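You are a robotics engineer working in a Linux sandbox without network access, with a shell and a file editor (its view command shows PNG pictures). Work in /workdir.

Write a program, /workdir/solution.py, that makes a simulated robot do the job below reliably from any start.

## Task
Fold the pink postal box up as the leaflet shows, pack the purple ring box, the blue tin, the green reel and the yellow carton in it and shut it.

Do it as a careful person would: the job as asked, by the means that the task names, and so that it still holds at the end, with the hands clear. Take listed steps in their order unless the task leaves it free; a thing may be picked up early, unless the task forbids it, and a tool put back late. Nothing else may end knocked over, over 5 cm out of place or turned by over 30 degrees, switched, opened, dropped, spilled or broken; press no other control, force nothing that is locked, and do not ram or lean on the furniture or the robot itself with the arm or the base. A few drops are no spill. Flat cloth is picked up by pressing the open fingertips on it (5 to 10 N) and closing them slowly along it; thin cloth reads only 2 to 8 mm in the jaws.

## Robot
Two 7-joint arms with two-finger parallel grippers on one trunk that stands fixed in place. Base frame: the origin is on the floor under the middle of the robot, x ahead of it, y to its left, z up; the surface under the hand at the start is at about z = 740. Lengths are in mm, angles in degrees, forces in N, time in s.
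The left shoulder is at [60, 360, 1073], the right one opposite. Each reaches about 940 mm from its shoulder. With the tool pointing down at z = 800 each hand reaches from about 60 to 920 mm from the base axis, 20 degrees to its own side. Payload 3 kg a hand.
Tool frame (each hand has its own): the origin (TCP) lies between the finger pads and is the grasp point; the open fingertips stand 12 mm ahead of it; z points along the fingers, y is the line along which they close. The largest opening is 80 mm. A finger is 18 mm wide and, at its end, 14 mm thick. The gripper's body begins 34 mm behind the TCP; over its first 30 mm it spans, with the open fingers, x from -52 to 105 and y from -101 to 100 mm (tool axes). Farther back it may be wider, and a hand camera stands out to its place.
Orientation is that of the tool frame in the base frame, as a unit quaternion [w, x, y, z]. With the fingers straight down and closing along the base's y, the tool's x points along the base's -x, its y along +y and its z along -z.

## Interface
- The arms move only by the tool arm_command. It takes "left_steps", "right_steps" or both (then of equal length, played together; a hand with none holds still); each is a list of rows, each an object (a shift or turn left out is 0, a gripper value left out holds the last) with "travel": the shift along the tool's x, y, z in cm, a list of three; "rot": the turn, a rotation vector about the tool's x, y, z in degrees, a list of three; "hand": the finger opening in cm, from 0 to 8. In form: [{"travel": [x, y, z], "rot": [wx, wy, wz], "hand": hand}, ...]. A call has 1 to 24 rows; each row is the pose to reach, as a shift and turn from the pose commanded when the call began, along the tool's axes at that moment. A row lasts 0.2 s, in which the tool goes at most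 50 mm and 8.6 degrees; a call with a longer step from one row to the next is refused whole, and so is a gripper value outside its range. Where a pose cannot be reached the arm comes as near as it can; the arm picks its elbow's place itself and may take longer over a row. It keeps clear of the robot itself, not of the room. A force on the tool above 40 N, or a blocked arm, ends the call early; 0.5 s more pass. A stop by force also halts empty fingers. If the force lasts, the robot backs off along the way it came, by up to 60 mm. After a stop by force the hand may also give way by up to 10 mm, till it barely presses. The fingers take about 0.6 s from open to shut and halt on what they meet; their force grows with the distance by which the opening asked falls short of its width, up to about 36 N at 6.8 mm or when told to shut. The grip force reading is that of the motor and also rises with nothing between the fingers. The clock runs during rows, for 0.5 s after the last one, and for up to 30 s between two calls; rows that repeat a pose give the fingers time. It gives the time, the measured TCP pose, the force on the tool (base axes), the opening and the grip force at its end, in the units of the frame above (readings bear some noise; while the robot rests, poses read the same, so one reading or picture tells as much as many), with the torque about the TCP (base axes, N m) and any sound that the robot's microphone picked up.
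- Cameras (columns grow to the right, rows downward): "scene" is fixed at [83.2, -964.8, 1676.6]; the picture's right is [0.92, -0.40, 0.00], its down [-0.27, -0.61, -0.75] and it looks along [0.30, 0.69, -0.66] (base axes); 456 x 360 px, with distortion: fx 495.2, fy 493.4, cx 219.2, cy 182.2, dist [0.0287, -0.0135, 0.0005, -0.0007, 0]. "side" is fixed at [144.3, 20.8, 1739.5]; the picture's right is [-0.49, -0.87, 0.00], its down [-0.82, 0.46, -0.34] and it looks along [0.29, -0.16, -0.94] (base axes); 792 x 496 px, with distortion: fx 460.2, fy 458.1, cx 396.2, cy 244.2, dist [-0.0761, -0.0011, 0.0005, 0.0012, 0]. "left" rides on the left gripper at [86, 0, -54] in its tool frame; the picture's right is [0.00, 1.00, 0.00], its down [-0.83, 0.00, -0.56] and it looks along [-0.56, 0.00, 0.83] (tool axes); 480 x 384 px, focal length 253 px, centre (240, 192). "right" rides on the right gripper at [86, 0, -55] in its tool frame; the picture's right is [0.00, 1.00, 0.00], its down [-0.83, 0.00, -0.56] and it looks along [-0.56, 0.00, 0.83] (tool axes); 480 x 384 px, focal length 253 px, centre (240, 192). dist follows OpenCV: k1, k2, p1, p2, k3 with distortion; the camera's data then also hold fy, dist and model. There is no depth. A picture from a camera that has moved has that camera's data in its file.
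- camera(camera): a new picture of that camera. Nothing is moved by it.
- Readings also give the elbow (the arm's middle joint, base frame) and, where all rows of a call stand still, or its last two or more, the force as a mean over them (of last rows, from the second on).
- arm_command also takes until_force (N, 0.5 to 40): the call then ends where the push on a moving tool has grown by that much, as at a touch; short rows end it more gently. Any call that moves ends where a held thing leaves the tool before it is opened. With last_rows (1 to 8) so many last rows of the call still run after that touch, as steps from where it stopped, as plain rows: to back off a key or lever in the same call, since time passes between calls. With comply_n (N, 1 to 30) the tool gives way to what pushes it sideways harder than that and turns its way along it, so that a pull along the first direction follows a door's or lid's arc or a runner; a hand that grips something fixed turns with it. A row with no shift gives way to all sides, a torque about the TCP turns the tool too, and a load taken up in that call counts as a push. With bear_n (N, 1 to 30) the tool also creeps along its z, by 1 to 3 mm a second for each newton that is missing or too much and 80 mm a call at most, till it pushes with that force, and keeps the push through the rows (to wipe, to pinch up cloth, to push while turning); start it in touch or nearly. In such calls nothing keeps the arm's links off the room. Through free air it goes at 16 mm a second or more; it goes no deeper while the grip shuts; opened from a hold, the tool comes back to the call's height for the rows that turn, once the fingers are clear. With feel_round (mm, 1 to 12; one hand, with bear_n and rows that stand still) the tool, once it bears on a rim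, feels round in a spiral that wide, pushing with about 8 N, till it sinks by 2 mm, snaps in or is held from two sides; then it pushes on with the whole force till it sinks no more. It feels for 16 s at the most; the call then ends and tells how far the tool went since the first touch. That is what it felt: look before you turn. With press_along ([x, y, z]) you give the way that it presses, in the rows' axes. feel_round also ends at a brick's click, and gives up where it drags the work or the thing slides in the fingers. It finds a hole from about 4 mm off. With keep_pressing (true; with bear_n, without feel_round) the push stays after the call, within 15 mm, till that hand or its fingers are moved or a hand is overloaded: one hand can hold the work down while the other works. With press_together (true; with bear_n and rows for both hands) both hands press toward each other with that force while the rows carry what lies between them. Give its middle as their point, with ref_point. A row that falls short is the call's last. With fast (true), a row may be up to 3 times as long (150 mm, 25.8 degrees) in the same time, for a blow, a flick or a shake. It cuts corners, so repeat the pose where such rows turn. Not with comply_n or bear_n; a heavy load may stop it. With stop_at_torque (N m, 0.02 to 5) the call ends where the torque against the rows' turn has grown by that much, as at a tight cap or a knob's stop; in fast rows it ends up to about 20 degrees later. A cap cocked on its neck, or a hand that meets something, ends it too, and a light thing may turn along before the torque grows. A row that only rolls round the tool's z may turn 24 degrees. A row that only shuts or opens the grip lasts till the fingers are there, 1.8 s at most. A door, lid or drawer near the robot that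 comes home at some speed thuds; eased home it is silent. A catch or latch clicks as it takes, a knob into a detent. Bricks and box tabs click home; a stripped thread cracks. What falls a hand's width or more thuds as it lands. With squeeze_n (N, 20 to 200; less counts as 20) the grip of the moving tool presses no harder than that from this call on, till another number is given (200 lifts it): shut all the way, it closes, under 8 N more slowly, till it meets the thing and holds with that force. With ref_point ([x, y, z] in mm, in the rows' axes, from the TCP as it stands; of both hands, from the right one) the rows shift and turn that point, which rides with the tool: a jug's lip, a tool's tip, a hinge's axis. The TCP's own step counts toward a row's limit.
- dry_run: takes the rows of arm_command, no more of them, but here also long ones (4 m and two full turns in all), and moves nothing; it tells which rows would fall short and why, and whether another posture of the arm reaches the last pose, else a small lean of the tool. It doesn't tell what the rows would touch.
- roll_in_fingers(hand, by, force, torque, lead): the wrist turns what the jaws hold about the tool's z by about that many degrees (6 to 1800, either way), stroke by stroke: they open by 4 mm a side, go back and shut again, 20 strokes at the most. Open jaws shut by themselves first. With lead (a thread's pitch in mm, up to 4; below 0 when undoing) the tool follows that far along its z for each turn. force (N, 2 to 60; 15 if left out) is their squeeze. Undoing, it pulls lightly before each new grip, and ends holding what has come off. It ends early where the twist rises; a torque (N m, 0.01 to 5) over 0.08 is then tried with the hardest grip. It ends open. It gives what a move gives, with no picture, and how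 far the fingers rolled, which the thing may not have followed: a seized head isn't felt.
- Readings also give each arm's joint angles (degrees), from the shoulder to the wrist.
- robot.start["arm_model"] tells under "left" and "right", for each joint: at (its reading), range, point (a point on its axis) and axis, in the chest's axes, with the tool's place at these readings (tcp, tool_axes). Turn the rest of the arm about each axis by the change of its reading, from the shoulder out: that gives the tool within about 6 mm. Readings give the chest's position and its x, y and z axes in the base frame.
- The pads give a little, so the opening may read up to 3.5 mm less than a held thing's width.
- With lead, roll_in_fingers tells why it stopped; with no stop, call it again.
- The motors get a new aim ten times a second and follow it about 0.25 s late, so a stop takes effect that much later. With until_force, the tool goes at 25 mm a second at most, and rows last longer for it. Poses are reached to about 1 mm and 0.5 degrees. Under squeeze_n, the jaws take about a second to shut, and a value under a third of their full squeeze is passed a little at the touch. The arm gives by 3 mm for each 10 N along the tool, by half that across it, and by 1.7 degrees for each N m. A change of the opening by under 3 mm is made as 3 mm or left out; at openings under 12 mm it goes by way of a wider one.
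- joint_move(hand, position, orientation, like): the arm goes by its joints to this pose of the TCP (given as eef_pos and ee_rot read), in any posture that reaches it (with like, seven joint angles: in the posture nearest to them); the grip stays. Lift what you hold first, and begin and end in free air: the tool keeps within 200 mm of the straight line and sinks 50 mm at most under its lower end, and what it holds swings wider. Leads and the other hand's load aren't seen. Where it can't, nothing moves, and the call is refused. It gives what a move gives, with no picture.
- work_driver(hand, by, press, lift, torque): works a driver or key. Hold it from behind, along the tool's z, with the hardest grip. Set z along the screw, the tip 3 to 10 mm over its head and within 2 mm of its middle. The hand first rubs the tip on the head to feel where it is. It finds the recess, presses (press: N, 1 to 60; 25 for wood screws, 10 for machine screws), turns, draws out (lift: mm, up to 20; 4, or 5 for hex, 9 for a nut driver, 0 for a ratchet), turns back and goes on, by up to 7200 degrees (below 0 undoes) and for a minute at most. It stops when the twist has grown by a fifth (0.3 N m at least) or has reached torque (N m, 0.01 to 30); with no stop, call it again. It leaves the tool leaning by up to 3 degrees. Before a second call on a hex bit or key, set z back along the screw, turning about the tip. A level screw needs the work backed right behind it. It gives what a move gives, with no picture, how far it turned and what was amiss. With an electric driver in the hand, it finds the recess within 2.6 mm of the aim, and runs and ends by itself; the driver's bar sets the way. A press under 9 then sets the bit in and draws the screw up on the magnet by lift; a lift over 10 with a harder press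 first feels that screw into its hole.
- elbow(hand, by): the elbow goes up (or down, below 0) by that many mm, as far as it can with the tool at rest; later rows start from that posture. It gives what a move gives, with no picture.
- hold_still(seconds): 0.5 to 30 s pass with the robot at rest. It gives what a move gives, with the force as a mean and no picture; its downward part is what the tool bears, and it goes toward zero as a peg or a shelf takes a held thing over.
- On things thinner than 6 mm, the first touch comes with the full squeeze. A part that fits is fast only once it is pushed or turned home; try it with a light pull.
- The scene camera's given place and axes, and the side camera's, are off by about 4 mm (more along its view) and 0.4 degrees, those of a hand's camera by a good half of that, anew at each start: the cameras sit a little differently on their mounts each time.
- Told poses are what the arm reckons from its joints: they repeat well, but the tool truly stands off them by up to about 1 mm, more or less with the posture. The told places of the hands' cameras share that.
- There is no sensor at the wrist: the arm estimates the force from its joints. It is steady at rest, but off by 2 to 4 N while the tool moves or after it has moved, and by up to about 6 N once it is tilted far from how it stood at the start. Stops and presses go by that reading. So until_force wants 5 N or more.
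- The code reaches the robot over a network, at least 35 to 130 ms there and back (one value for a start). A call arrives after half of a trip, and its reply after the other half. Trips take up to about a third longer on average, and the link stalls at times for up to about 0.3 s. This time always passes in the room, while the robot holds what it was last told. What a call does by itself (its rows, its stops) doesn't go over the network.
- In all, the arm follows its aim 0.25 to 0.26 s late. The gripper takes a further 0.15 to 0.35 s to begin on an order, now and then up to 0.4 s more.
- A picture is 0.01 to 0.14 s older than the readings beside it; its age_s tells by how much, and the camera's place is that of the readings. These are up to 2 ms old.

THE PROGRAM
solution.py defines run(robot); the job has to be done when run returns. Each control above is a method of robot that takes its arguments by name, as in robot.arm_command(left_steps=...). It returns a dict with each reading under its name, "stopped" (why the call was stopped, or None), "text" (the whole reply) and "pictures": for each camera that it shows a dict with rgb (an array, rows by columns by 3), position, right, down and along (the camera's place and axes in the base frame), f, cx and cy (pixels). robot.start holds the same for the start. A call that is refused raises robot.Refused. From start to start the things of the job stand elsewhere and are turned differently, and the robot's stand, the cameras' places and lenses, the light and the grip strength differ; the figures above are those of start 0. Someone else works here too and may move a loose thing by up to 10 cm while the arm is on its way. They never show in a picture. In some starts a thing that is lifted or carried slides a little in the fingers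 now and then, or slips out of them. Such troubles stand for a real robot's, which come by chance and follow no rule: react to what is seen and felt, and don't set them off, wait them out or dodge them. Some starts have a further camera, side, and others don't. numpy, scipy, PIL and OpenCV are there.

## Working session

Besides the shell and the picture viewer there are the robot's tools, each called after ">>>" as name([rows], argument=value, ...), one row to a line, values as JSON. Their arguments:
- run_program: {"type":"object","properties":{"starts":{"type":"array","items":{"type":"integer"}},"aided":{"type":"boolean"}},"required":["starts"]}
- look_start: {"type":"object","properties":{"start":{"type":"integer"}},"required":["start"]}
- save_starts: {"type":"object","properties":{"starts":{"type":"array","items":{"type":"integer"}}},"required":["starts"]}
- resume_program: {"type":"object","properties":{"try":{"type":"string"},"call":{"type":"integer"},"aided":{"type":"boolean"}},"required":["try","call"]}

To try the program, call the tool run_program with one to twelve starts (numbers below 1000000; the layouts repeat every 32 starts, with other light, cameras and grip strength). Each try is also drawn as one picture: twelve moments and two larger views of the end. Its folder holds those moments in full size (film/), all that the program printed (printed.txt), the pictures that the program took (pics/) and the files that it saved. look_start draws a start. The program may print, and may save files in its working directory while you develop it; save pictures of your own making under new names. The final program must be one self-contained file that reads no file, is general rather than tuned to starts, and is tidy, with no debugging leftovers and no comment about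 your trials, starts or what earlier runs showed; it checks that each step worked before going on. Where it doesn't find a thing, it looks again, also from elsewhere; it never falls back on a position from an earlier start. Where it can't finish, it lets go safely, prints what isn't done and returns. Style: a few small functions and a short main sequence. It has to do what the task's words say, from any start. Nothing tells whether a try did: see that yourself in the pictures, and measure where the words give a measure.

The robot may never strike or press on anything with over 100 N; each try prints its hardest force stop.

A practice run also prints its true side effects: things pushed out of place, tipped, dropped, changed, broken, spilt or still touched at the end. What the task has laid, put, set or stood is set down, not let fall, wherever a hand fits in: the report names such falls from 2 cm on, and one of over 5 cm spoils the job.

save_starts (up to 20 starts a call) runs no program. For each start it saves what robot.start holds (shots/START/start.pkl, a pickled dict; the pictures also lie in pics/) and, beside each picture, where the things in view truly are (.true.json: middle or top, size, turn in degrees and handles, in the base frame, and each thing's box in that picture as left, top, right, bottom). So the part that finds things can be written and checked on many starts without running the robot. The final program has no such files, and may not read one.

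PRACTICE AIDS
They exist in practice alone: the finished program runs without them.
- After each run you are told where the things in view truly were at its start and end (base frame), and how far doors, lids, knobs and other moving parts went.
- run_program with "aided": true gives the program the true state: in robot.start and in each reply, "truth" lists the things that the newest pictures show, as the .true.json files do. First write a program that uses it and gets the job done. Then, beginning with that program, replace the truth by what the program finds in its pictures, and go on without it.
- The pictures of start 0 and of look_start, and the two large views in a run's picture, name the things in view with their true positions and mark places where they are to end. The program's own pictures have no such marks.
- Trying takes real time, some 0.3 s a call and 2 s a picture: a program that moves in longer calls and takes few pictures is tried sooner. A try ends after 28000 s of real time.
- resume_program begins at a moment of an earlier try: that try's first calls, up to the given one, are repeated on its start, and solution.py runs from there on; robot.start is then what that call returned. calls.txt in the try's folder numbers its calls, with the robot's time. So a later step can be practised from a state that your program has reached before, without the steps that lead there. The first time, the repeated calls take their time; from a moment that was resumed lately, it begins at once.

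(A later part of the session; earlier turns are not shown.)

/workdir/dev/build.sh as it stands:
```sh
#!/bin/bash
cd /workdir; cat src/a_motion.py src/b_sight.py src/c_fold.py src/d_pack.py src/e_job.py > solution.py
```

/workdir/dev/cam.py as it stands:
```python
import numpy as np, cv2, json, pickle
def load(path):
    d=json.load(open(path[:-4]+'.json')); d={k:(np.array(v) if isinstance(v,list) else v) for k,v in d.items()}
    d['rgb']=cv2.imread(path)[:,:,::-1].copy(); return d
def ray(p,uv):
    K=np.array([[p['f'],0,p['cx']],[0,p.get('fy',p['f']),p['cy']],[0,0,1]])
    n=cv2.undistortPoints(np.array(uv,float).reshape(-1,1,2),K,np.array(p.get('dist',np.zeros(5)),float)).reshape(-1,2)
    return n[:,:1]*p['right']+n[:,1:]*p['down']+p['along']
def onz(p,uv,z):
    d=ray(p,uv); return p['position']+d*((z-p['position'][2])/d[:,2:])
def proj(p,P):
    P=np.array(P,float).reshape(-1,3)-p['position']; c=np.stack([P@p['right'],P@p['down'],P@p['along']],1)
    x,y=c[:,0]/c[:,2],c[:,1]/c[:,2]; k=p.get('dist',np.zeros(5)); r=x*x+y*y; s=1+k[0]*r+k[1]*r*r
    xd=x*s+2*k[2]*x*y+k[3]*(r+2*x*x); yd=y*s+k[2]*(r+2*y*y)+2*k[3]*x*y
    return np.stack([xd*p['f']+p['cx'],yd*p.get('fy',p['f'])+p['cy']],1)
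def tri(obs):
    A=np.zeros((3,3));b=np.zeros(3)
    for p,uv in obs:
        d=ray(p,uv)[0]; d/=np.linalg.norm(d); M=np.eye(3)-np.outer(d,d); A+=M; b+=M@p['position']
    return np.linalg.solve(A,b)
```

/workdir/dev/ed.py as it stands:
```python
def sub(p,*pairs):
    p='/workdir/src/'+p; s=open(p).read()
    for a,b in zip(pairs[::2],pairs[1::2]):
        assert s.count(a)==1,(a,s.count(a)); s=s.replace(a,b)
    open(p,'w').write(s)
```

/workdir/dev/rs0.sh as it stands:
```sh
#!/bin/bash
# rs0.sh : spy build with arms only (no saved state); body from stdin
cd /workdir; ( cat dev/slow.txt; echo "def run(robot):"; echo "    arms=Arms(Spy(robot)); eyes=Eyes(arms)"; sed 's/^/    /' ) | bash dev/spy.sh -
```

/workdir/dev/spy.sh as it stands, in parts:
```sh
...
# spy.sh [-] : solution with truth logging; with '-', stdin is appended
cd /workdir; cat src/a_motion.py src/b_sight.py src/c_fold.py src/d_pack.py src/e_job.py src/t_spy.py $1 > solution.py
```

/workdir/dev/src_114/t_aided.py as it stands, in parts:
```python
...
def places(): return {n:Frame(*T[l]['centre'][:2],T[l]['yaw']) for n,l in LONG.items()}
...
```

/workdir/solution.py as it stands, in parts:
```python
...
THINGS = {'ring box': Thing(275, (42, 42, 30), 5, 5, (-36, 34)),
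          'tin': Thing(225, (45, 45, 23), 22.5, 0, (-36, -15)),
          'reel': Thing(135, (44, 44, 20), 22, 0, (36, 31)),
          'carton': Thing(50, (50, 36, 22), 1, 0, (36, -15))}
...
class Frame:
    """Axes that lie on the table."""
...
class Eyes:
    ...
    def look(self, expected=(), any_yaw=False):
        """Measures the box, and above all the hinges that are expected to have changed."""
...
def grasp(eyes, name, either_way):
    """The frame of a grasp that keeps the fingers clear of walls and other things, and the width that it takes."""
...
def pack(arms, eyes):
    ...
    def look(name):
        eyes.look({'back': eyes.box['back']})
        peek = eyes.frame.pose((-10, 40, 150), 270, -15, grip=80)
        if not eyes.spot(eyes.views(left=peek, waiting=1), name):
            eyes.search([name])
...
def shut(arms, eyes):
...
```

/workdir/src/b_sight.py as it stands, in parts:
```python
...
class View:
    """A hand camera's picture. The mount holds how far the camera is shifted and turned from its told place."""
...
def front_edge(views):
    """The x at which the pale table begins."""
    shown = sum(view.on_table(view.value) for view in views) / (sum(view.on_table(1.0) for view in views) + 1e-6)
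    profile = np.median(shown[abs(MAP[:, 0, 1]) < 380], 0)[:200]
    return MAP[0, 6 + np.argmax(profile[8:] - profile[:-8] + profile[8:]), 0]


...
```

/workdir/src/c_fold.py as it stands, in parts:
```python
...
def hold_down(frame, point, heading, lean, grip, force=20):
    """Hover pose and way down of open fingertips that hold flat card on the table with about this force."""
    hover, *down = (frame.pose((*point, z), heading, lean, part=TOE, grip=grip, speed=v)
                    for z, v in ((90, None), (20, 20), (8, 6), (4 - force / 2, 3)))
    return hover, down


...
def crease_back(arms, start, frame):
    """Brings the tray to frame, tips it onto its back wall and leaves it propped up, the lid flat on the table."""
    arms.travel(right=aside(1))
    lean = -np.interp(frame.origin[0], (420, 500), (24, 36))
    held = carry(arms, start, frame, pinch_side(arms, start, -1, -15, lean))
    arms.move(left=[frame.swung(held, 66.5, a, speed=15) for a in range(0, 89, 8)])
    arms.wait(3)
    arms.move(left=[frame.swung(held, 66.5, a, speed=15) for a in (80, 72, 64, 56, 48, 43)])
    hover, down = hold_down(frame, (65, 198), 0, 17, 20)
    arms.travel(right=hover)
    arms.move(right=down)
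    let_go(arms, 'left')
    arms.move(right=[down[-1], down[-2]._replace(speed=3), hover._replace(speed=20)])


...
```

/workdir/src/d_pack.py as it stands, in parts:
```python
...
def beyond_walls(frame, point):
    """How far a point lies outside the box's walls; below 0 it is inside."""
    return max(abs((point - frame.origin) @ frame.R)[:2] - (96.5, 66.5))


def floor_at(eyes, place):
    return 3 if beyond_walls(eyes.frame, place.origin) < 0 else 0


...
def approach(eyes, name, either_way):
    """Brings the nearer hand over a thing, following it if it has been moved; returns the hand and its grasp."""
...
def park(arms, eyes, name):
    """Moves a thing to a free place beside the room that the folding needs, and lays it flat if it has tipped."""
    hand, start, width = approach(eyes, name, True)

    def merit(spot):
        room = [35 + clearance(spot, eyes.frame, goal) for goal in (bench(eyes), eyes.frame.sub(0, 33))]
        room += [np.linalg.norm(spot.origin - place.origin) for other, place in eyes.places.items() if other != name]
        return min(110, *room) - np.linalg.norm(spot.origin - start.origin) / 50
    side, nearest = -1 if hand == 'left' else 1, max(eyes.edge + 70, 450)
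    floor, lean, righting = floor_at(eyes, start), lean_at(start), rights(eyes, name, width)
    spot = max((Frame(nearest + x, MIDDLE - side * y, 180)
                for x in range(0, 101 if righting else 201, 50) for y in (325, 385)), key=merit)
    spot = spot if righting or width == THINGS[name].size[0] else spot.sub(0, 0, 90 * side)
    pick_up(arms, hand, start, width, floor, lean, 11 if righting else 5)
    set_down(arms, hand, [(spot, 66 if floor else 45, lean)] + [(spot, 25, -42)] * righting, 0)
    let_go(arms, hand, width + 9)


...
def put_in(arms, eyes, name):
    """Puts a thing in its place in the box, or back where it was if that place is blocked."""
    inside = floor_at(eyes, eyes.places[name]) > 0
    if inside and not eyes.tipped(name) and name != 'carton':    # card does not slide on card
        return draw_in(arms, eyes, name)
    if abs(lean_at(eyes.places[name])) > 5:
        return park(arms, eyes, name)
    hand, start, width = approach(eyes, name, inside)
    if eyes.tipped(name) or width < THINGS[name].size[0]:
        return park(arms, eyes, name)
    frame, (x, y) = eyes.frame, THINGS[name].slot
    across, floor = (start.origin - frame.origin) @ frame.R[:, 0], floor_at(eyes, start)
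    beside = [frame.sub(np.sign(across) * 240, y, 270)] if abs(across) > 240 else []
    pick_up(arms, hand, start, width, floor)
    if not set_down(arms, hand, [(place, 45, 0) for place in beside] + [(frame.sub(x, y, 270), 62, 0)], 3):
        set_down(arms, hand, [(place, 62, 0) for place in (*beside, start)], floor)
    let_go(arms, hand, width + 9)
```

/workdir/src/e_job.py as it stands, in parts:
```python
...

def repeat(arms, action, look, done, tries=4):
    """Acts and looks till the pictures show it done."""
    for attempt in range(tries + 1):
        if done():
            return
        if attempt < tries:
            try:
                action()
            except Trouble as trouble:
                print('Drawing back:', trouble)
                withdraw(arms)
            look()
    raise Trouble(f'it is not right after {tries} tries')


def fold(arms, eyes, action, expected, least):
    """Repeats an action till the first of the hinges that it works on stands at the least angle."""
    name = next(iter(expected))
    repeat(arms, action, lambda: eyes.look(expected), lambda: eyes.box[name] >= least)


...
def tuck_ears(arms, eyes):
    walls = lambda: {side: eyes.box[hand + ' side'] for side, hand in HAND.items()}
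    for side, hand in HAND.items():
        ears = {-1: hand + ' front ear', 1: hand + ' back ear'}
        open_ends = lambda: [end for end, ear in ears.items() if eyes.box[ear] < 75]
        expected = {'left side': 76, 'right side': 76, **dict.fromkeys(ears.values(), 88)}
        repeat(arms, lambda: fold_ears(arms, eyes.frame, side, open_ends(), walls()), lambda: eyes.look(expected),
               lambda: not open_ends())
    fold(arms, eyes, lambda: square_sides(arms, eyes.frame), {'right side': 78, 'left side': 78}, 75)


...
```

```bash
cd /workdir && cat runs/137_start1032/printed.txt; sed -n '/pack the things/,$p' /tmp/ag/137_start1032.txt | cut -c1-170; tail -3 runs/137_start1032/calls.txt; ls runs/137_start1032/pics | grep png | tail -12
```

```text
Drawing back: the thing is not in the fingers
Drawing back: stopped in row 10 (right hand): the held thing left the tool; the commanded pose is now the measured one
Drawing back: a finger landed on something
Drawing back: a finger landed on something
Drawing back: a finger landed on something
Drawing back: a finger landed on something
Drawing back: a finger landed on something
Drawing back: a finger landed on something
Not done: pack the things, shut the lid (it is not right after 7 tries).
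pack the things
  > stand_tray
  look 326_right.png {'x': 515.8, 'y': -33.6, 'yaw': -91.0, 'base': 0.6, 'back': 31.6}
  spot 331_left.png ring box [572. 347.] 90 [42.0, 42.0, 30.0] [-381.   50.]
  > pick_up
  look 343_right.png {'x': 516.0, 'y': -34.0, 'yaw': -91.0, 'back': 31.8}
  spot 346_left.png ring box [555.   5.] 179 [42.0, 42.0, 30.0] [-40.  38.]
  spot 348_left.png tin [673. 286.] 133 [45.0, 45.0, 23.0] [-322.  151.]
  > pick_up
  look 360_right.png {'x': 515.8, 'y': -33.8, 'yaw': -91.0, 'back': 31.6}
  spot 363_left.png tin [502.   5.] 89 [45.0, 45.0, 23.0] [-39. -15.]
  spot 366_right.png reel [ 523. -423.] 87 [44.0, 44.0, 20.0] [389.  13.]
  > pick_up
  look 378_right.png {'x': 516.1, 'y': -33.7, 'yaw': -91.0, 'back': 31.6}
  spot 381_left.png reel [548. -70.] 22 [44.0, 44.0, 20.0] [36. 33.]
  spot 384_right.png carton [ 623. -381.] -46 [50.0, 36.0, 22.0] [346. 113.]
  > pick_up
  look 395_right.png {'x': 516.1, 'y': -33.7, 'yaw': -91.0, 'back': 31.7}
  spot 398_left.png carton [ 500. -177.] 86 [50.0, 36.0, 22.0] [143. -14.]
  spot 403_right.png carton [ 499. -171.] 89 [50.0, 36.0, 22.0] [137. -15.]
  > pick_up
  look 410_right.png {'x': 516.2, 'y': -33.3, 'yaw': -91.0, 'back': 31.8}
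  spot 413_left.png carton [ 500. -177.] 87 [50.0, 36.0, 22.0] [144. -14.]
  spot 417_right.png carton [ 499. -171.] 89 [50.0, 36.0, 22.0] [138. -14.]
  > pick_up
  look 424_right.png {'x': 516.1, 'y': -33.5, 'yaw': -91.0, 'back': 31.6}
  spot 427_left.png carton [ 499. -164.] 87 [22.0, 36.0, 50.0] [131. -15.]
  spot 430_right.png carton [ 499. -171.] 89 [50.0, 36.0, 22.0] [138. -15.]
  > pick_up
  look 437_right.png {'x': 516.5, 'y': -32.5, 'yaw': -90.9, 'back': 31.7}
  spot 441_left.png carton [ 500. -177.] 87 [50.0, 36.0, 22.0] [144. -14.]
  spot 444_right.png carton [ 500. -171.] 89 [50.0, 36.0, 22.0] [139. -15.]
  > pick_up
  look 451_right.png {'x': 516.6, 'y': -32.6, 'yaw': -90.9, 'back': 31.7}
  spot 456_left.png carton [ 499. -163.] 87 [22.0, 36.0, 50.0] [131. -15.]
  spot 459_right.png carton [ 499. -171.] 89 [50.0, 36.0, 22.0] [139. -15.]
  > pick_up
  look 466_right.png {'x': 516.7, 'y': -32.4, 'yaw': -90.9, 'back': 31.8}
  spot 470_left.png carton [ 500. -177.] 87 [50.0, 36.0, 22.0] [145. -15.]
  spot 473_right.png carton [ 499. -171.] 89 [50.0, 36.0, 22.0] [139. -15.]
  > pick_up
  look 480_right.png {'x': 516.9, 'y': -31.8, 'yaw': -90.9, 'back': 31.7}
  spot 483_left.png carton [ 499. -164.] 87 [22.0, 36.0, 50.0] [132. -16.]
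Traceback (most recent call last):
  File "/workdir/dev/again.py", line 33, in <module>
    print(name); step(arms,eyes)
                 ~~~~^^^^^^^^^^^
  File "<string>", line 1133, in pack
  File "<string>", line 1029, in repeat
Trouble: it is not right after 7 tries
429 1024.9 s camera
430 1026.2 s arm_command
431 1027.6 s arm_command
444_right.png
450_left.png
451_right.png
456_left.png
459_right.png
465_left.png
466_right.png
470_left.png
473_right.png
479_left.png
480_right.png
483_left.png
```

```bash
cd /workdir && for r in runs/137_*; do echo "== $r"; cat $r/printed.txt | cut -c1-200; done; cat /tmp/ag/137_start1035.txt | cut -c1-200 | sed -n '/lay the blank/,/pack the/p'
```

```text
== runs/137_start1028
The box is folded, packed and shut.
== runs/137_start1029
Drawing back: stopped in row 4 (right hand): the held thing left the tool; the commanded pose is now the measured one
Drawing back: stopped in row 12 (left hand): the held thing left the tool; the commanded pose is now the measured one
Drawing back: stopped in row 11 (right hand): the held thing left the tool; the commanded pose is now the measured one
The box is folded, packed and shut.
== runs/137_start1030
Not done: fold the ears, roll the front wall, fold the back wall, fold the flap, fold the wings, pack the things, shut the lid (it is not right after 4 tries).
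== runs/137_start1031
Drawing back: the thing is not in the fingers
The box is folded, packed and shut.
== runs/137_start1032
Drawing back: the thing is not in the fingers
Drawing back: stopped in row 10 (right hand): the held thing left the tool; the commanded pose is now the measured one
Drawing back: a finger landed on something
Drawing back: a finger landed on something
Drawing back: a finger landed on something
Drawing back: a finger landed on something
Drawing back: a finger landed on something
Drawing back: a finger landed on something
Not done: pack the things, shut the lid (it is not right after 7 tries).
== runs/137_start1033
Drawing back: a finger landed on something
Drawing back: stopped in row 11 (right hand): the held thing left the tool; the commanded pose is now the measured one
The box is folded, packed and shut.
== runs/137_start1034
The box is folded, packed and shut.
== runs/137_start1035
Drawing back: stopped in row 1 (right hand): the force on the tool passed its limit at 40 N (the readings are from after the stop); the commanded pose is now the measured one
The box is folded, packed and shut.
== runs/137_start1036
Drawing back: the thing is not in the fingers
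The box is folded, packed and shut.
== runs/137_start1037
Drawing back: the thing is not in the fingers
The box is folded, packed and shut.
lay the blank square
  look 074_right.png {'x': 492.9, 'y': 170.1, 'yaw': 90.0}
  > slide_blank
  look 090_right.png {'x': 559.2, 'y': -27.5, 'yaw': 92.8}
  > slide_blank
  look 107_right.png {'x': 507.6, 'y': 10.6, 'yaw': 183.2}
  > slide_blank
  look 126_right.png {'x': 457.9, 'y': -35.2, 'yaw': 261.3}
  > slide_blank
  look 134_right.png {'x': 485.3, 'y': -41.2, 'yaw': -90.5}
  look 148_right.png {'x': 485.4, 'y': -41.1, 'yaw': -90.5}
fold the sides
  > lift_side
  look 162_right.png {'x': 483.8, 'y': -42.8, 'yaw': -90.2, 'left side': 23.0}
  > lift_side
  look 175_right.png {'x': 484.5, 'y': -42.1, 'yaw': -90.2, 'right side': 22.6}
  > crease_side
  look 187_right.png {'x': 485.3, 'y': -42.3, 'yaw': -90.3, 'left side': 79.4}
  > crease_side
  look 198_right.png {'x': 485.6, 'y': -42.0, 'yaw': -90.2, 'right side': 78.2}
fold the ears
  > fold_ears
  look 221_right.png {'x': 485.4, 'y': -41.8, 'yaw': -90.1, 'left side': 74.6, 'right side': 77.7, 'left front ear': 88.1, 'left back ear': 87.8}
  > fold_ears
  look 241_right.png {'x': 485.7, 'y': -42.4, 'yaw': -89.9, 'left side': 78.8, 'right side': 71.7, 'right front ear': 88.2, 'right back ear': 89.8}
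  > square_sides
  look 246_right.png {'x': 485.9, 'y': -41.6, 'yaw': -90.0, 'right side': 77.6, 'left side': 80.0}
roll the front wall
  > tip_forward
  > sweep_front
  > pinch_front
  > seat_tabs
  look 275_right.png {'x': 486.1, 'y': -41.5, 'yaw': -89.5, 'front': 90.5, 'top': 85.9, 'inner': 95.0, 'left side': 90.5, 'right side': 89.3}
fold the back wall
  > crease_back
  look 296_right.png {'x': 439.6, 'y': -39.9, 'yaw': -89.2, 'base': 32.8, 'back': 0.1}
fold the flap
  > lift_flap
  look 307_right.png {'x': 439.1, 'y': -39.4, 'yaw': -89.6, 'flap': 24.6, 'base': 32.8, 'back': 0.0}
  > crease_flap
  look 321_right.png {'x': 439.1, 'y': -39.2, 'yaw': -89.6, 'flap': 61.6, 'base': 32.7, 'back': -0.3}
fold the wings
  > lift_wing
  look 334_right.png {'x': 439.0, 'y': -39.1, 'yaw': -89.7, 'left wing': 22.1, 'base': 33.0, 'back': 0.0}
  > lift_wing
  look 347_right.png {'x': 439.3, 'y': -39.4, 'yaw': -89.6, 'right wing': 22.2, 'base': 32.9, 'back': -0.2}
  > crease_wing
  look 356_right.png {'x': 439.5, 'y': -39.1, 'yaw': -89.7, 'left wing': 94.3, 'base': 32.8, 'back': -0.2}
  > crease_wing
  look 370_right.png {'x': 439.8, 'y': -39.6, 'yaw': -89.6, 'right wing': 94.1, 'base': 32.8, 'back': -0.1}
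pack the things
```

```bash
cd /workdir && cat /tmp/ag/137_start1035.txt | cut -c1-200 | sed -n '/pack the/,$p'; cat /tmp/ag/137_start1035.txt | cut -c1-200 | sed -n '1,/lay the/p'; grep -v "arm_command$\|camera$" runs/137_start1035/calls.txt | head -40; sed -n '/pack the/,$p' /tmp/ag/137_start1029.txt | cut -c1-150
```

```text
pack the things
  > stand_tray
  look 383_right.png {'x': 440.9, 'y': -41.4, 'yaw': -89.0, 'base': 0.4, 'back': 32.6}
  spot 386_left.png ring box [450. 345.] 91 [42.0, 42.0, 30.0] [-386.   16.]
  > pick_up
  look 397_right.png {'x': 440.8, 'y': -41.3, 'yaw': -89.0, 'back': 32.4}
  spot 400_left.png ring box [477.  -4.] 91 [42.0, 42.0, 30.0] [-37.  37.]
  spot 403_left.png tin [526. 490.] 1 [45.0, 45.0, 23.0] [-530.   94.]
  > pick_up
  look 414_right.png {'x': 440.7, 'y': -41.4, 'yaw': -89.1, 'back': 32.4}
  spot 417_left.png tin [423.  -5.] 91 [45.0, 45.0, 23.0] [-37. -17.]
  spot 420_right.png reel [ 650. -425.] 135 [44.0, 44.0, 20.0] [387. 204.]
  > pick_up
  look 432_right.png {'x': 440.7, 'y': -41.5, 'yaw': -89.0, 'back': 32.6}
  spot 435_left.png reel [472. -78.] -3 [44.0, 44.0, 20.0] [37. 31.]
  spot 437_left.png carton [650. 346.] 90 [50.0, 36.0, 22.0] [-384.  217.]
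  > pick_up
  look 449_right.png {'x': 440.6, 'y': -41.1, 'yaw': -89.0, 'back': 32.3}
  spot 452_left.png carton [427. -79.] 91 [50.0, 36.0, 22.0] [ 38. -14.]
shut the lid
  > turn_tray
  look 463_right.png {'x': 500.3, 'y': -40.0, 'yaw': 0.5, 'back': 32.8}
  > shut_lid
  look 478_right.png {'x': 500.8, 'y': -40.5, 'yaw': 0.8, 'back': 88.1, 'lid': 94.5, 'flap': 85.0}
make room
  spot 003_right.png ring box [353. 403.] 72 [42.0, 42.0, 30.0] 
  spot 003_right.png tin [527. 489.] 90 [45.0, 45.0, 23.0] 
  spot 003_right.png reel [ 634. -110.] 6 [44.0, 44.0, 20.0] 
  spot 007_right.png carton [724.  53.] 29 [50.0, 36.0, 22.0] 
  look 011_right.png {'x': 492.8, 'y': 170.1, 'yaw': 90.0}
  spot 015_left.png ring box [353. 407.] 70 [42.0, 42.0, 30.0] [237. 140.]
  > pick_up
  spot 028_right.png ring box [451. 348.] 90 [42.0, 42.0, 30.0] [178.  42.]
  spot 034_right.png reel [ 633. -111.] 47 [44.0, 44.0, 20.0] [-281. -140.]
  > pick_up
  spot 050_right.png reel [ 653. -427.] 134 [44.0, 44.0, 20.0] [-597. -160.]
  spot 054_left.png carton [721.  56.] 28 [50.0, 36.0, 22.0] [-114. -228.]
  > pick_up
  spot 071_right.png carton [653. 350.] 90 [50.0, 36.0, 22.0] [ 180. -160.]
lay the blank square
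24 43.1 s joint_move
36 67.4 s joint_move
52 99.4 s joint_move
60 112.2 s joint_move
80 173.5 s joint_move
85 184.4 s joint_move
94 215.2 s joint_move
96 218.5 s joint_move
108 248.6 s joint_move
127 292.0 s joint_move
139 325.5 s joint_move
147 354.9 s hold_still
157 387.6 s hold_still
164 400.5 s joint_move
170 421.7 s hold_still
174 439.2 s hold_still
179 447.8 s joint_move
184 458.9 s joint_move
190 481.0 s hold_still
194 498.2 s hold_still
228 582.4 s joint_move
238 607.4 s hold_still
248 627.1 s joint_move
265 677.8 s hold_still
269 684.2 s joint_move
271 686.4 s joint_move
283 718.7 s joint_move
295 753.5 s joint_move
302 774.4 s hold_still
309 785.9 s joint_move
313 801.6 s hold_still
317 809.2 s joint_move
329 832.9 s joint_move
419 1053.1 s hold_still
pack the things
  > stand_tray
  look 325_right.png {'x': 478.9, 'y': -41.5, 'yaw': -89.7, 'base': 0.6, 'back': 36.4}
  spot 331_left.png ring box [452. 344.] 0 [42.0, 42.0, 30.0] [-386.  -25.]
  > pick_up
  look 340_right.png {'x': 478.7, 'y': -41.1, 'yaw': -89.7, 'back': 36.4}
  spot 346_right.png ring box [490. 244.] 5 [42.0, 42.0, 30.0] [-285.   13.]
  spot 349_left.png ring box [492. 243.] 95 [42.0, 42.0, 30.0] [-284.   14.]
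  > pick_up
  look 361_right.png {'x': 479.1, 'y': -41.0, 'yaw': -89.8, 'back': 36.3}
  spot 364_left.png ring box [513.  -4.] 91 [42.0, 42.0, 30.0] [-37.  34.]
  spot 368_left.png tin [618. 286.] 68 [45.0, 45.0, 23.0] [-327.  140.]
  > pick_up
  look 380_right.png {'x': 478.8, 'y': -41.4, 'yaw': -89.8, 'back': 36.5}
  spot 383_left.png tin [463.  -5.] 40 [45.0, 45.0, 23.0] [-36. -15.]
  spot 386_right.png reel [ 651. -425.] 5 [44.0, 44.0, 20.0] [384. 170.]
  > pick_up
  look 398_right.png {'x': 478.8, 'y': -41.4, 'yaw': -89.7, 'back': 36.5}
  spot 401_left.png reel [510. -77.] -4 [44.0, 44.0, 20.0] [36. 31.]
  spot 404_right.png carton [ 499. -426.] 91 [50.0, 36.0, 22.0] [385.  19.]
  > pick_up
  look 413_right.png {'x': 478.7, 'y': -41.7, 'yaw': -89.7, 'back': 36.3}
  spot 422_right.png carton [ 472. -314.] 90 [50.0, 36.0, 22.0] [272.  -9.]
  spot 425_right.png carton [ 472. -314.] 90 [50.0, 36.0, 22.0] [272.  -8.]
  > pick_up
  look 436_right.png {'x': 478.8, 'y': -41.8, 'yaw': -89.7, 'back': 36.5}
  spot 441_left.png carton [463. -79.] 90 [50.0, 36.0, 22.0] [ 37. -16.]
shut the lid
  > turn_tray
  look 453_right.png {'x': 499.6, 'y': -39.2, 'yaw': 0.7, 'back': 36.7}
  > shut_lid
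  look 468_right.png {'x': 499.8, 'y': -40.6, 'yaw': 1.2, 'back': 86.3, 'lid': 93.5, 'flap': 85.0}
```

```bash
cd /workdir && python - <<'E'
for r in ('1035','1034'):
    L=[l.split() for l in open(f'runs/137_start{r}/calls.txt')]
    L=[l for l in L if l[0].isdigit()]
    out=[];t=0;cur=[]
    for l in L:
        if l[3]=='camera':
            if cur: out.append((cur[0][0],' '.join(c[1] for c in cur)));cur=[]
        else: cur.append((l[0],{'arm_command':'','joint_move':'J','hold_still':'H'}[l[3]]+'%.1f'%(float(l[1])-t)))
        t=float(l[1])
    print(r)
    for o in out:
        if len(o[1])>25: print('  ',*o)
E
```

```text
1035
   13 1.3 2.6 1.7 3.0 3.2 1.2 1.4 3.7
   28 1.5 2.5 1.8 4.4 2.9 1.8 1.4 1.2 J1.4 3.8
   43 1.4 2.6 1.9 5.4 1.8 2.9 1.2 1.4 1.1 J1.5 5.1
   59 1.3 J1.3 5.4 0.8 1.6 5.3 5.4 0.8 1.4 5.7
   71 8.1 1.8 1.5 5.4 5.4 5.3 2.6 1.4 1.4 J1.8 6.1
   84 2.7 J1.9 5.4 1.5 5.4 5.4 5.3 1.0 2.1 2.1 J2.6 1.5 J1.8 5.8
   119 7.2 2.0 2.8 5.3 5.4 2.8 1.6 1.1 J0.9 3.8
   131 6.9 2.0 2.8 5.3 5.4 2.8 1.5 1.2 J1.7 3.7
   143 5.9 2.7 5.4 1.0 H10.5 2.8 1.6 2.9
   153 5.5 2.8 5.4 0.9 H10.6 2.8 1.5 3.0
   163 3.5 J1.9 6.3 1.6 1.4 5.3 2.0 H4.6 3.5 5.4 4.0 H4.6 3.4 1.3 1.4 1.2 J1.3 4.6
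   183 4.5 J1.8 6.4 1.6 1.5 6.0 2.0 H4.6 3.4 5.3 3.9 H4.6 3.3 1.4 1.4 4.9
   206 3.9 5.4 1.8 1.3 5.0 6.0 5.4 3.7 2.0 4.6 1.4 1.8 1.2 1.3 1.4 4.2 3.1 1.8 1.4 1.2 2.1 1.2 J1.6 2.8
   232 3.9 6.6 1.6 1.3 2.0 3.0 H3.6 1.7 6.0 2.8 1.0 1.2 1.2 1.1 1.4 1.3 J2.0 4.8
   252 7.0 3.1 3.0 5.4 5.4 1.9 1.6 3.5
   262 4.8 2.8 4.5 H2.6 2.5 1.6 1.3 J1.0 0.8 J1.4 3.1
   275 6.7 2.6 2.7 5.4 5.4 1.9 1.6 1.3 J1.5 4.7
   287 8.0 2.4 2.8 5.4 5.4 1.9 1.6 1.2 J1.2 4.7
   299 5.0 2.8 5.6 H2.6 3.5 1.6 3.2
   308 1.5 J1.6 5.2 2.7 5.2 H2.6 3.5 1.6 1.2 J1.3 2.7
   321 4.0 5.2 1.6 1.3 2.0 1.8 1.4 1.1 J2.4 5.7
   336 1.4 2.5 2.0 2.8 2.9 3.8 1.4 1.4 5.0
   352 1.5 2.5 1.8 4.0 3.0 3.8 1.2 1.3 5.0
   369 1.4 2.6 1.8 3.3 3.0 3.8 1.3 1.4 5.1
   385 1.5 2.5 1.8 3.8 3.5 3.6 1.4 1.3 5.0
   399 2.1 5.4 2.1 1.6 1.2 3.9 1.4 1.4 4.7
   410 5.8 1.9 5.4 2.2 5.3 1.6 2.4 3.3 2.0 H8.6 2.5 4.4
1034
   10 1.6 2.7 2.0 4.0 3.2 1.4 1.4 4.0
   23 1.4 2.6 2.2 5.0 3.0 1.5 1.4 5.6
   63 6.2 2.0 2.8 5.4 5.4 2.8 1.6 4.3
   73 7.3 2.1 2.8 5.4 5.4 2.8 1.6 4.2
   83 4.4 2.9 5.4 1.0 H10.6 3.6 1.6 3.7
   93 5.7 2.8 5.5 1.0 H10.6 2.8 1.6 3.0
   103 3.5 J1.3 6.6 1.6 1.2 5.4 2.0 H4.6 3.5 5.4 3.6 H4.6 3.4 1.6 1.4 5.0
   121 3.7 J1.6 5.6 1.6 1.4 5.4 2.0 H4.7 3.4 5.4 3.6 H4.6 3.5 1.4 1.4 5.1
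   144 3.8 5.2 1.8 1.4 5.0 5.6 5.4 3.8 2.0 4.7 1.9 1.8 1.5 4.2 3.2 1.8 1.4 1.2 2.2 3.3
   166 4.0 7.0 1.6 1.4 2.0 3.3 H3.6 1.8 6.3 2.8 2.1 1.4 2.8 1.4 J1.8 5.6
   184 6.6 2.3 3.0 5.7 5.4 1.8 1.6 3.6
   194 1.5 J1.5 4.3 2.8 4.5 H2.6 2.7 1.6 1.2 J1.4 3.2
   207 6.6 2.8 2.8 5.4 5.4 2.8 1.6 1.9 J1.8 4.8
   219 8.3 2.7 2.8 5.4 5.4 2.8 1.6 1.4 J1.5 5.6
   231 5.7 3.5 5.8 H2.6 3.7 1.6 1.2 J1.5 3.0
   242 7.0 2.9 5.8 H2.6 3.6 1.6 1.2 J1.6 2.8
   253 3.9 5.2 1.6 1.4 2.0 1.4 1.4 1.4 J1.3 6.1
   270 1.4 2.6 2.5 1.1 J1.3 2.8 3.7 3.6 1.4 1.5 5.1
   288 1.4 2.6 2.2 3.2 3.0 3.6 1.9 1.4 5.8
   305 1.5 2.6 2.5 3.0 3.0 3.6 1.8 1.4 5.2
   322 1.4 2.6 2.0 2.8 3.1 3.8 1.4 1.4 5.0
   336 1.3 J1.5 1.9 5.4 2.2 1.7 1.3 4.1 1.4 1.6 1.2 J1.8 4.8
   351 1.5 J1.5 5.2 2.0 5.5 2.0 5.4 1.6 2.4 3.4 2.0 H8.6 2.6 4.5
```

```bash
cd /workdir && python - <<'E'
import sys; sys.path.insert(0,'dev')
from ed import sub
sub('e_job.py','''def repeat(arms, action, look, done, tries=4):
    """Acts and looks till the pictures show it done."""
    for attempt in range(tries + 1):
        if done():
''','''def repeat(arms, action, look, done, tries=4, fewest=0):
    """Acts and looks till the pictures show it done."""
    for attempt in range(tries + 1):
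        if attempt >= fewest and done():
''',
'''lambda: eyes.box[name] >= least)
''','''lambda: eyes.box[name] >= least, fewest=1)
''',
"{'right side': 78, 'left side': 78}, 75)","{'right side': 78, 'left side': 78}, 70)")
sub('d_pack.py','''def floor_at(eyes, place):''','''def by_box(eyes, place):
    """Whether the walls may be in the way of the fingers."""
    return beyond_walls(eyes.frame, place.origin) < 70


def floor_at(eyes, place):''',
"66 if floor else 45","66 if by_box(eyes, start) else 45",
"approach(eyes, name, inside)","approach(eyes, name, by_box(eyes, eyes.places[name]))")
sub('c_fold.py',"hold_down(frame, (65, 198), 0, 17, 20)","hold_down(frame, (65, 198), 0, 17, 20, 16)")
E
grep -n "def fold(" -A5 src/e_job.py; cat dev/slow.txt; cat dev/spy.sh; (cat dev/packed0.txt | sed "s/eyes.search(THINGS); print(eyes.sizes)//; s/'x':504/'x':516/; s/eyes.edge=400/eyes.edge=EDGE/; s/; $//") ; python dev/again.py runs/137_start1032 2>/dev/null | head -3; python - <<'E'
import sys; sys.path.insert(0,'dev')
from st import *
V=[View(load('runs/137_start1032/pics/'+f),np.zeros(6)) for f in ('002_left.png','003_right.png')]
print(front_edge(V))
E
```

```text
36:def fold(arms, eyes, action, expected, least):
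37-    """Repeats an action till the first of the hinges that it works on stands at the least angle."""
38-    name = next(iter(expected))
39-    repeat(arms, action, lambda: eyes.look(expected), lambda: eyes.box[name] >= least, fewest=1)
40-
41-
def slow(arms,frame,chunk=4):
    mv=arms.move
    def show(tag):
        r=arms.reply; arms.robot.camera(camera='right'); arms.robot.camera(camera='left'); t=truth_box(T)
        loc=lambda h:' '.join('%d'%round(v) for v in (np.array(r[h+'_eef_pos'])-frame.origin)@frame.R)
        F=lambda h:' '.join('%d'%round(v) for v in np.array(r[h+'_force'])@frame.R)
        d=(np.array([t['x'],t['y'],740])-frame.origin)@frame.R
        print('%s R %s o%.0f F %s | f%d t%d i%d ear %d %d d %.0f %.0f %.0f'%(tag,loc('right'),r['right_opening'],F('right'),t['front'],t['top'],t['inner'],t['left front ear'],t['right front ear'],d[0],d[1],wrap(t['yaw']-frame.yaw)), 'L '+loc('left')+' F '+F('left') if slow.left else '','CLICK'*('click' in r['text']))
    def move(left=(),right=(),**o):
        lists = {h: w for h, w in (('left', left), ('right', right)) if len(w)}
        rows=arms.rows([{h: w[min(i, len(w) - 1)] for h, w in lists.items()} for i in range(max(len(left), len(right)))])
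        for i in range(0,len(rows),chunk):
            try: mv(**{h:[r[h] for r in rows[i:i+chunk]] for h in lists},**o)
            finally: show('%d/%d'%(min(i+chunk,len(rows)),len(rows)))
    slow.left=False
    arms.move=move; return mv
#!/bin/bash
# spy.sh [-] : solution with truth logging; with '-', stdin is appended
cd /workdir; cat src/a_motion.py src/b_sight.py src/c_fold.py src/d_pack.py src/e_job.py src/t_spy.py $1 > solution.py
eyes.edge=EDGE; eyes.box={**FLAT,'x':516,'y':-40,'yaw':-90,'back':37,'flap':64,'left wing':94,'right wing':94,'front':89.5,'top':85,'inner':95,'left side':89.5,'right side':89.5,**{h+e:88 for h in ('left','right') for e in (' front ear',' back ear')}}
eyes.look({'back':37})
make room
  spot 003_right.png ring box [493. 215.] 135 [42.0, 42.0, 30.0] 
  spot 003_right.png tin [623. 203.] -15 [45.0, 45.0, 23.0] 
402.0
```

```bash
cd /workdir && (head -1 dev/packed0.txt | sed "s/'x':504/'x':516/; s/eyes.edge=400/eyes.edge=402/; s/'back':37/'back':32/"; cat <<'E'
eyes.look({'back':32})
eyes.places={'ring box':Frame(555,5,179),'tin':Frame(502,5,89),'reel':Frame(548,-70,22),'carton':Frame(499,-171,89)}
eyes.sizes={n:list(THINGS[n].size) for n in THINGS}
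pack(arms,eyes); print({n:p.origin.round() for n,p in eyes.places.items()}); shut(arms,eyes); print('done',eyes.box)
E
) | bash dev/rs0.sh; tail -12 solution.py | cut -c1-150
```

```text
        for i in range(0,len(rows),chunk):
            try: mv(**{h:[r[h] for r in rows[i:i+chunk]] for h in lists},**o)
            finally: show('%d/%d'%(min(i+chunk,len(rows)),len(rows)))
    slow.left=False
    arms.move=move; return mv
def run(robot):
    arms=Arms(Spy(robot)); eyes=Eyes(arms)
    eyes.edge=402; eyes.box={**FLAT,'x':516,'y':-40,'yaw':-90,'back':32,'flap':64,'left wing':94,'right wing':94,'front':89.5,'top':85,'inner':95,'lef
    eyes.look({'back':32})
    eyes.places={'ring box':Frame(555,5,179),'tin':Frame(502,5,89),'reel':Frame(548,-70,22),'carton':Frame(499,-171,89)}
    eyes.sizes={n:list(THINGS[n].size) for n in THINGS}
    pack(arms,eyes); print({n:p.origin.round() for n,p in eyes.places.items()}); shut(arms,eyes); print('done',eyes.box)
```

>>> resume_program(try="137_start1032", call=429)

```text
start 1032: the program ran to its end; ended at 1370 s after 149 calls; force stops 0; side effects: none; picture: runs/138_start1032/film.png
truly, at the start (base frame, mm): pink postal box middle [585.0, -9.0, 741.0], turned -73.0 degrees; purple ring box middle [489.0, 214.0, 755.0], turned 134.0 degrees; pink postal box inside top [587.0, -8.0, 743.0], turned -73.0 degrees; blue tin middle [615.0, 203.0, 751.0], turned 9.0 degrees; green reel middle [533.0, -275.0, 750.0], turned -80.0 degrees; yellow carton middle [623.0, -383.0, 751.0], turned 135.0 degrees; pink postal box left side middle [551.0, 104.0, 741.0], turned to 0.0 degrees (shut 90.0, open 0.0); pink postal box right front ear middle [533.0, -148.0, 741.0], turned to -0.0 degrees (shut 90.0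, open 0.0); pink postal box left front ear middle [464.0, 78.0, 741.0], turned to -0.0 degrees (shut 90.0, open 0.0); pink postal box right side middle [620.0, -122.0, 741.0], turned to 0.0 degrees (shut 90.0, open 0.0); pink postal box left back ear middle [635.0, 130.0, 741.0], turned to 0.0 degrees (shut 90.0, open 0.0); pink postal box right back ear middle [703.0, -96.0, 741.0], turned to 0.0 degrees (shut 90.0, open 0.0); pink postal box left lid wing middle [720.0, 145.0, 741.0], turned to 0.0 degrees (shut 90.0, open 0.0); pink postal box front wall middle [501.0, -34.0, 741.0], turned to -0.0 degrees (shut 90.0, open 0.0); pink postal box wall top middle [477.0, -42.0, 741.0], turned to -0.0 degrees (shut 90.0, open 0.0); pink postal box inner wall middle [454.0, -49.0, 741.0], turned to 0.0 degrees (shut 90.0, open 0.0)
truly, at the end (base frame, mm): pink postal box middle [514.0, -49.0, 741.0], turned -2.0 degrees; purple ring box middle [478.0, -12.0, 758.0], turned -92.0 degrees; pink postal box inside top [514.0, -47.0, 743.0], turned -2.0 degrees; blue tin middle [476.0, -63.0, 754.0], turned 124.0 degrees; green reel middle [552.0, -18.0, 753.0], turned -17.0 degrees; yellow carton middle [551.0, -62.0, 754.0], turned 177.0 degrees; pink postal box wall top middle [511.0, -112.0, 785.0], turned to 89.4 degrees (shut 90.0, open 0.0); pink postal box back wall middle [516.0, 19.0, 763.0], turned to 87.2 degrees (shut 90.0, open 0.0); pink postal box front wall middle [511.0, -115.0, 763.0], turned to 89.3 degrees (shut 90.0, open 0.0); pink postal box inner wall middle [512.0, -108.0, 763.0], turned to 89.6 degrees (shut 90.0, open 0.0); pink postal box lid middle [514.0, -41.0, 782.0], turned to 95.2 degrees (shut 90.0, open 0.0); pink postal box left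 back ear middle [444.0, 17.0, 763.0], turned to 89.3 degrees (shut 90.0, open 0.0); pink postal box lid flap middle [512.0, -104.0, 762.0], turned to 84.4 degrees (shut 90.0, open 0.0); pink postal box left front ear middle [442.0, -110.0, 763.0], turned to 89.5 degrees (shut 90.0, open 0.0); pink postal box right front ear middle [581.0, -114.0, 763.0], turned to 89.5 degrees (shut 90.0, open 0.0); pink postal box left lid wing middle [423.0, -40.0, 766.0], turned to 93.1 degrees (shut 90.0, open 0.0)
truly, parts that move: pink postal box left side turns from 90 (shut) to 0 (open) degrees: 0 at the start, 0 to 130.1 on the way, 89.8 at the end; pink postal box right front ear turns from 90 (shut) to 0 (open) degrees: -0 at the start, -0 to 153.9 on the way, 89.5 at the end; pink postal box left front ear turns from 90 (shut) to 0 (open) degrees: -0 at the start, -0 to 155.1 on the way, 89.5 at the end; pink postal box right side turns from 90 (shut) to 0 (open) degrees: 0 at the start, 0 to 134 on the way, 89.6 at the end; pink postal box left back ear turns from 90 (shut) to 0 (open) degrees: 0 at the start, 0 to 154.3 on the way, 89.3 at the end; pink postal box right back ear turns from 90 (shut) to 0 (open) degrees: 0 at the start, 0 to 151.8 on the way, 89.3 at the end; pink postal box left lid wing turns from 90 (shut) to 0 (open) degrees: 0 at the start, 0 to 167.2 on the way, 93.1 at the end; pink postal box front wall turns from 90 (shut) to 0 (open) degrees: -0 at the start, -0 to 91.6 on the way, 89.3 at the end
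 #23 carton unseen
 #33 stopped in row 12 (right hand): the held thing left the tool
Drawing back: stopped in row 12 (right hand): the held thing left the tool; the commanded pose is now the measured one
 #41 carton unseen
{'ring box': array([555.,   5., 740.]), 'tin': array([502.,   5., 740.]), 'reel': array([548., -70., 740.]), 'carton': array([505., -73., 740.])}
#77 521 -44 0 q0.71,0.81
#94 517 -46 0 q0.70,0.81 back83 lid93 flap85
#129 516 -49 -2 q0.73,0.84 flap85
#149 516 -50 -2 q0.72,0.83
done {'base': 0, 'back': np.float64(84.40635302654943), 'lid': np.float64(92.91482403147862), 'flap': np.float64(85.0), 'front': 89.5, 'top': 85, 'inner': 95, 'left side': 89.5, 'left front ear': 88, 'left back ear': 88, 'left wing': 94, 'right side': 89.5, 'right front ear': 88, 'right back ear': 88, 'right wing': 94, 'x': np.float64(515.7005741458429), 'y': np.float64(-50.18266549529328), 'yaw': np.float64(-2.123076184872134)}
```

```bash
cd /workdir && bash dev/build.sh && wc -l solution.py && awk 'length>120' solution.py | wc -l && cp solution.py dev/solution_139.py
```

```text
1168 solution.py
0
```

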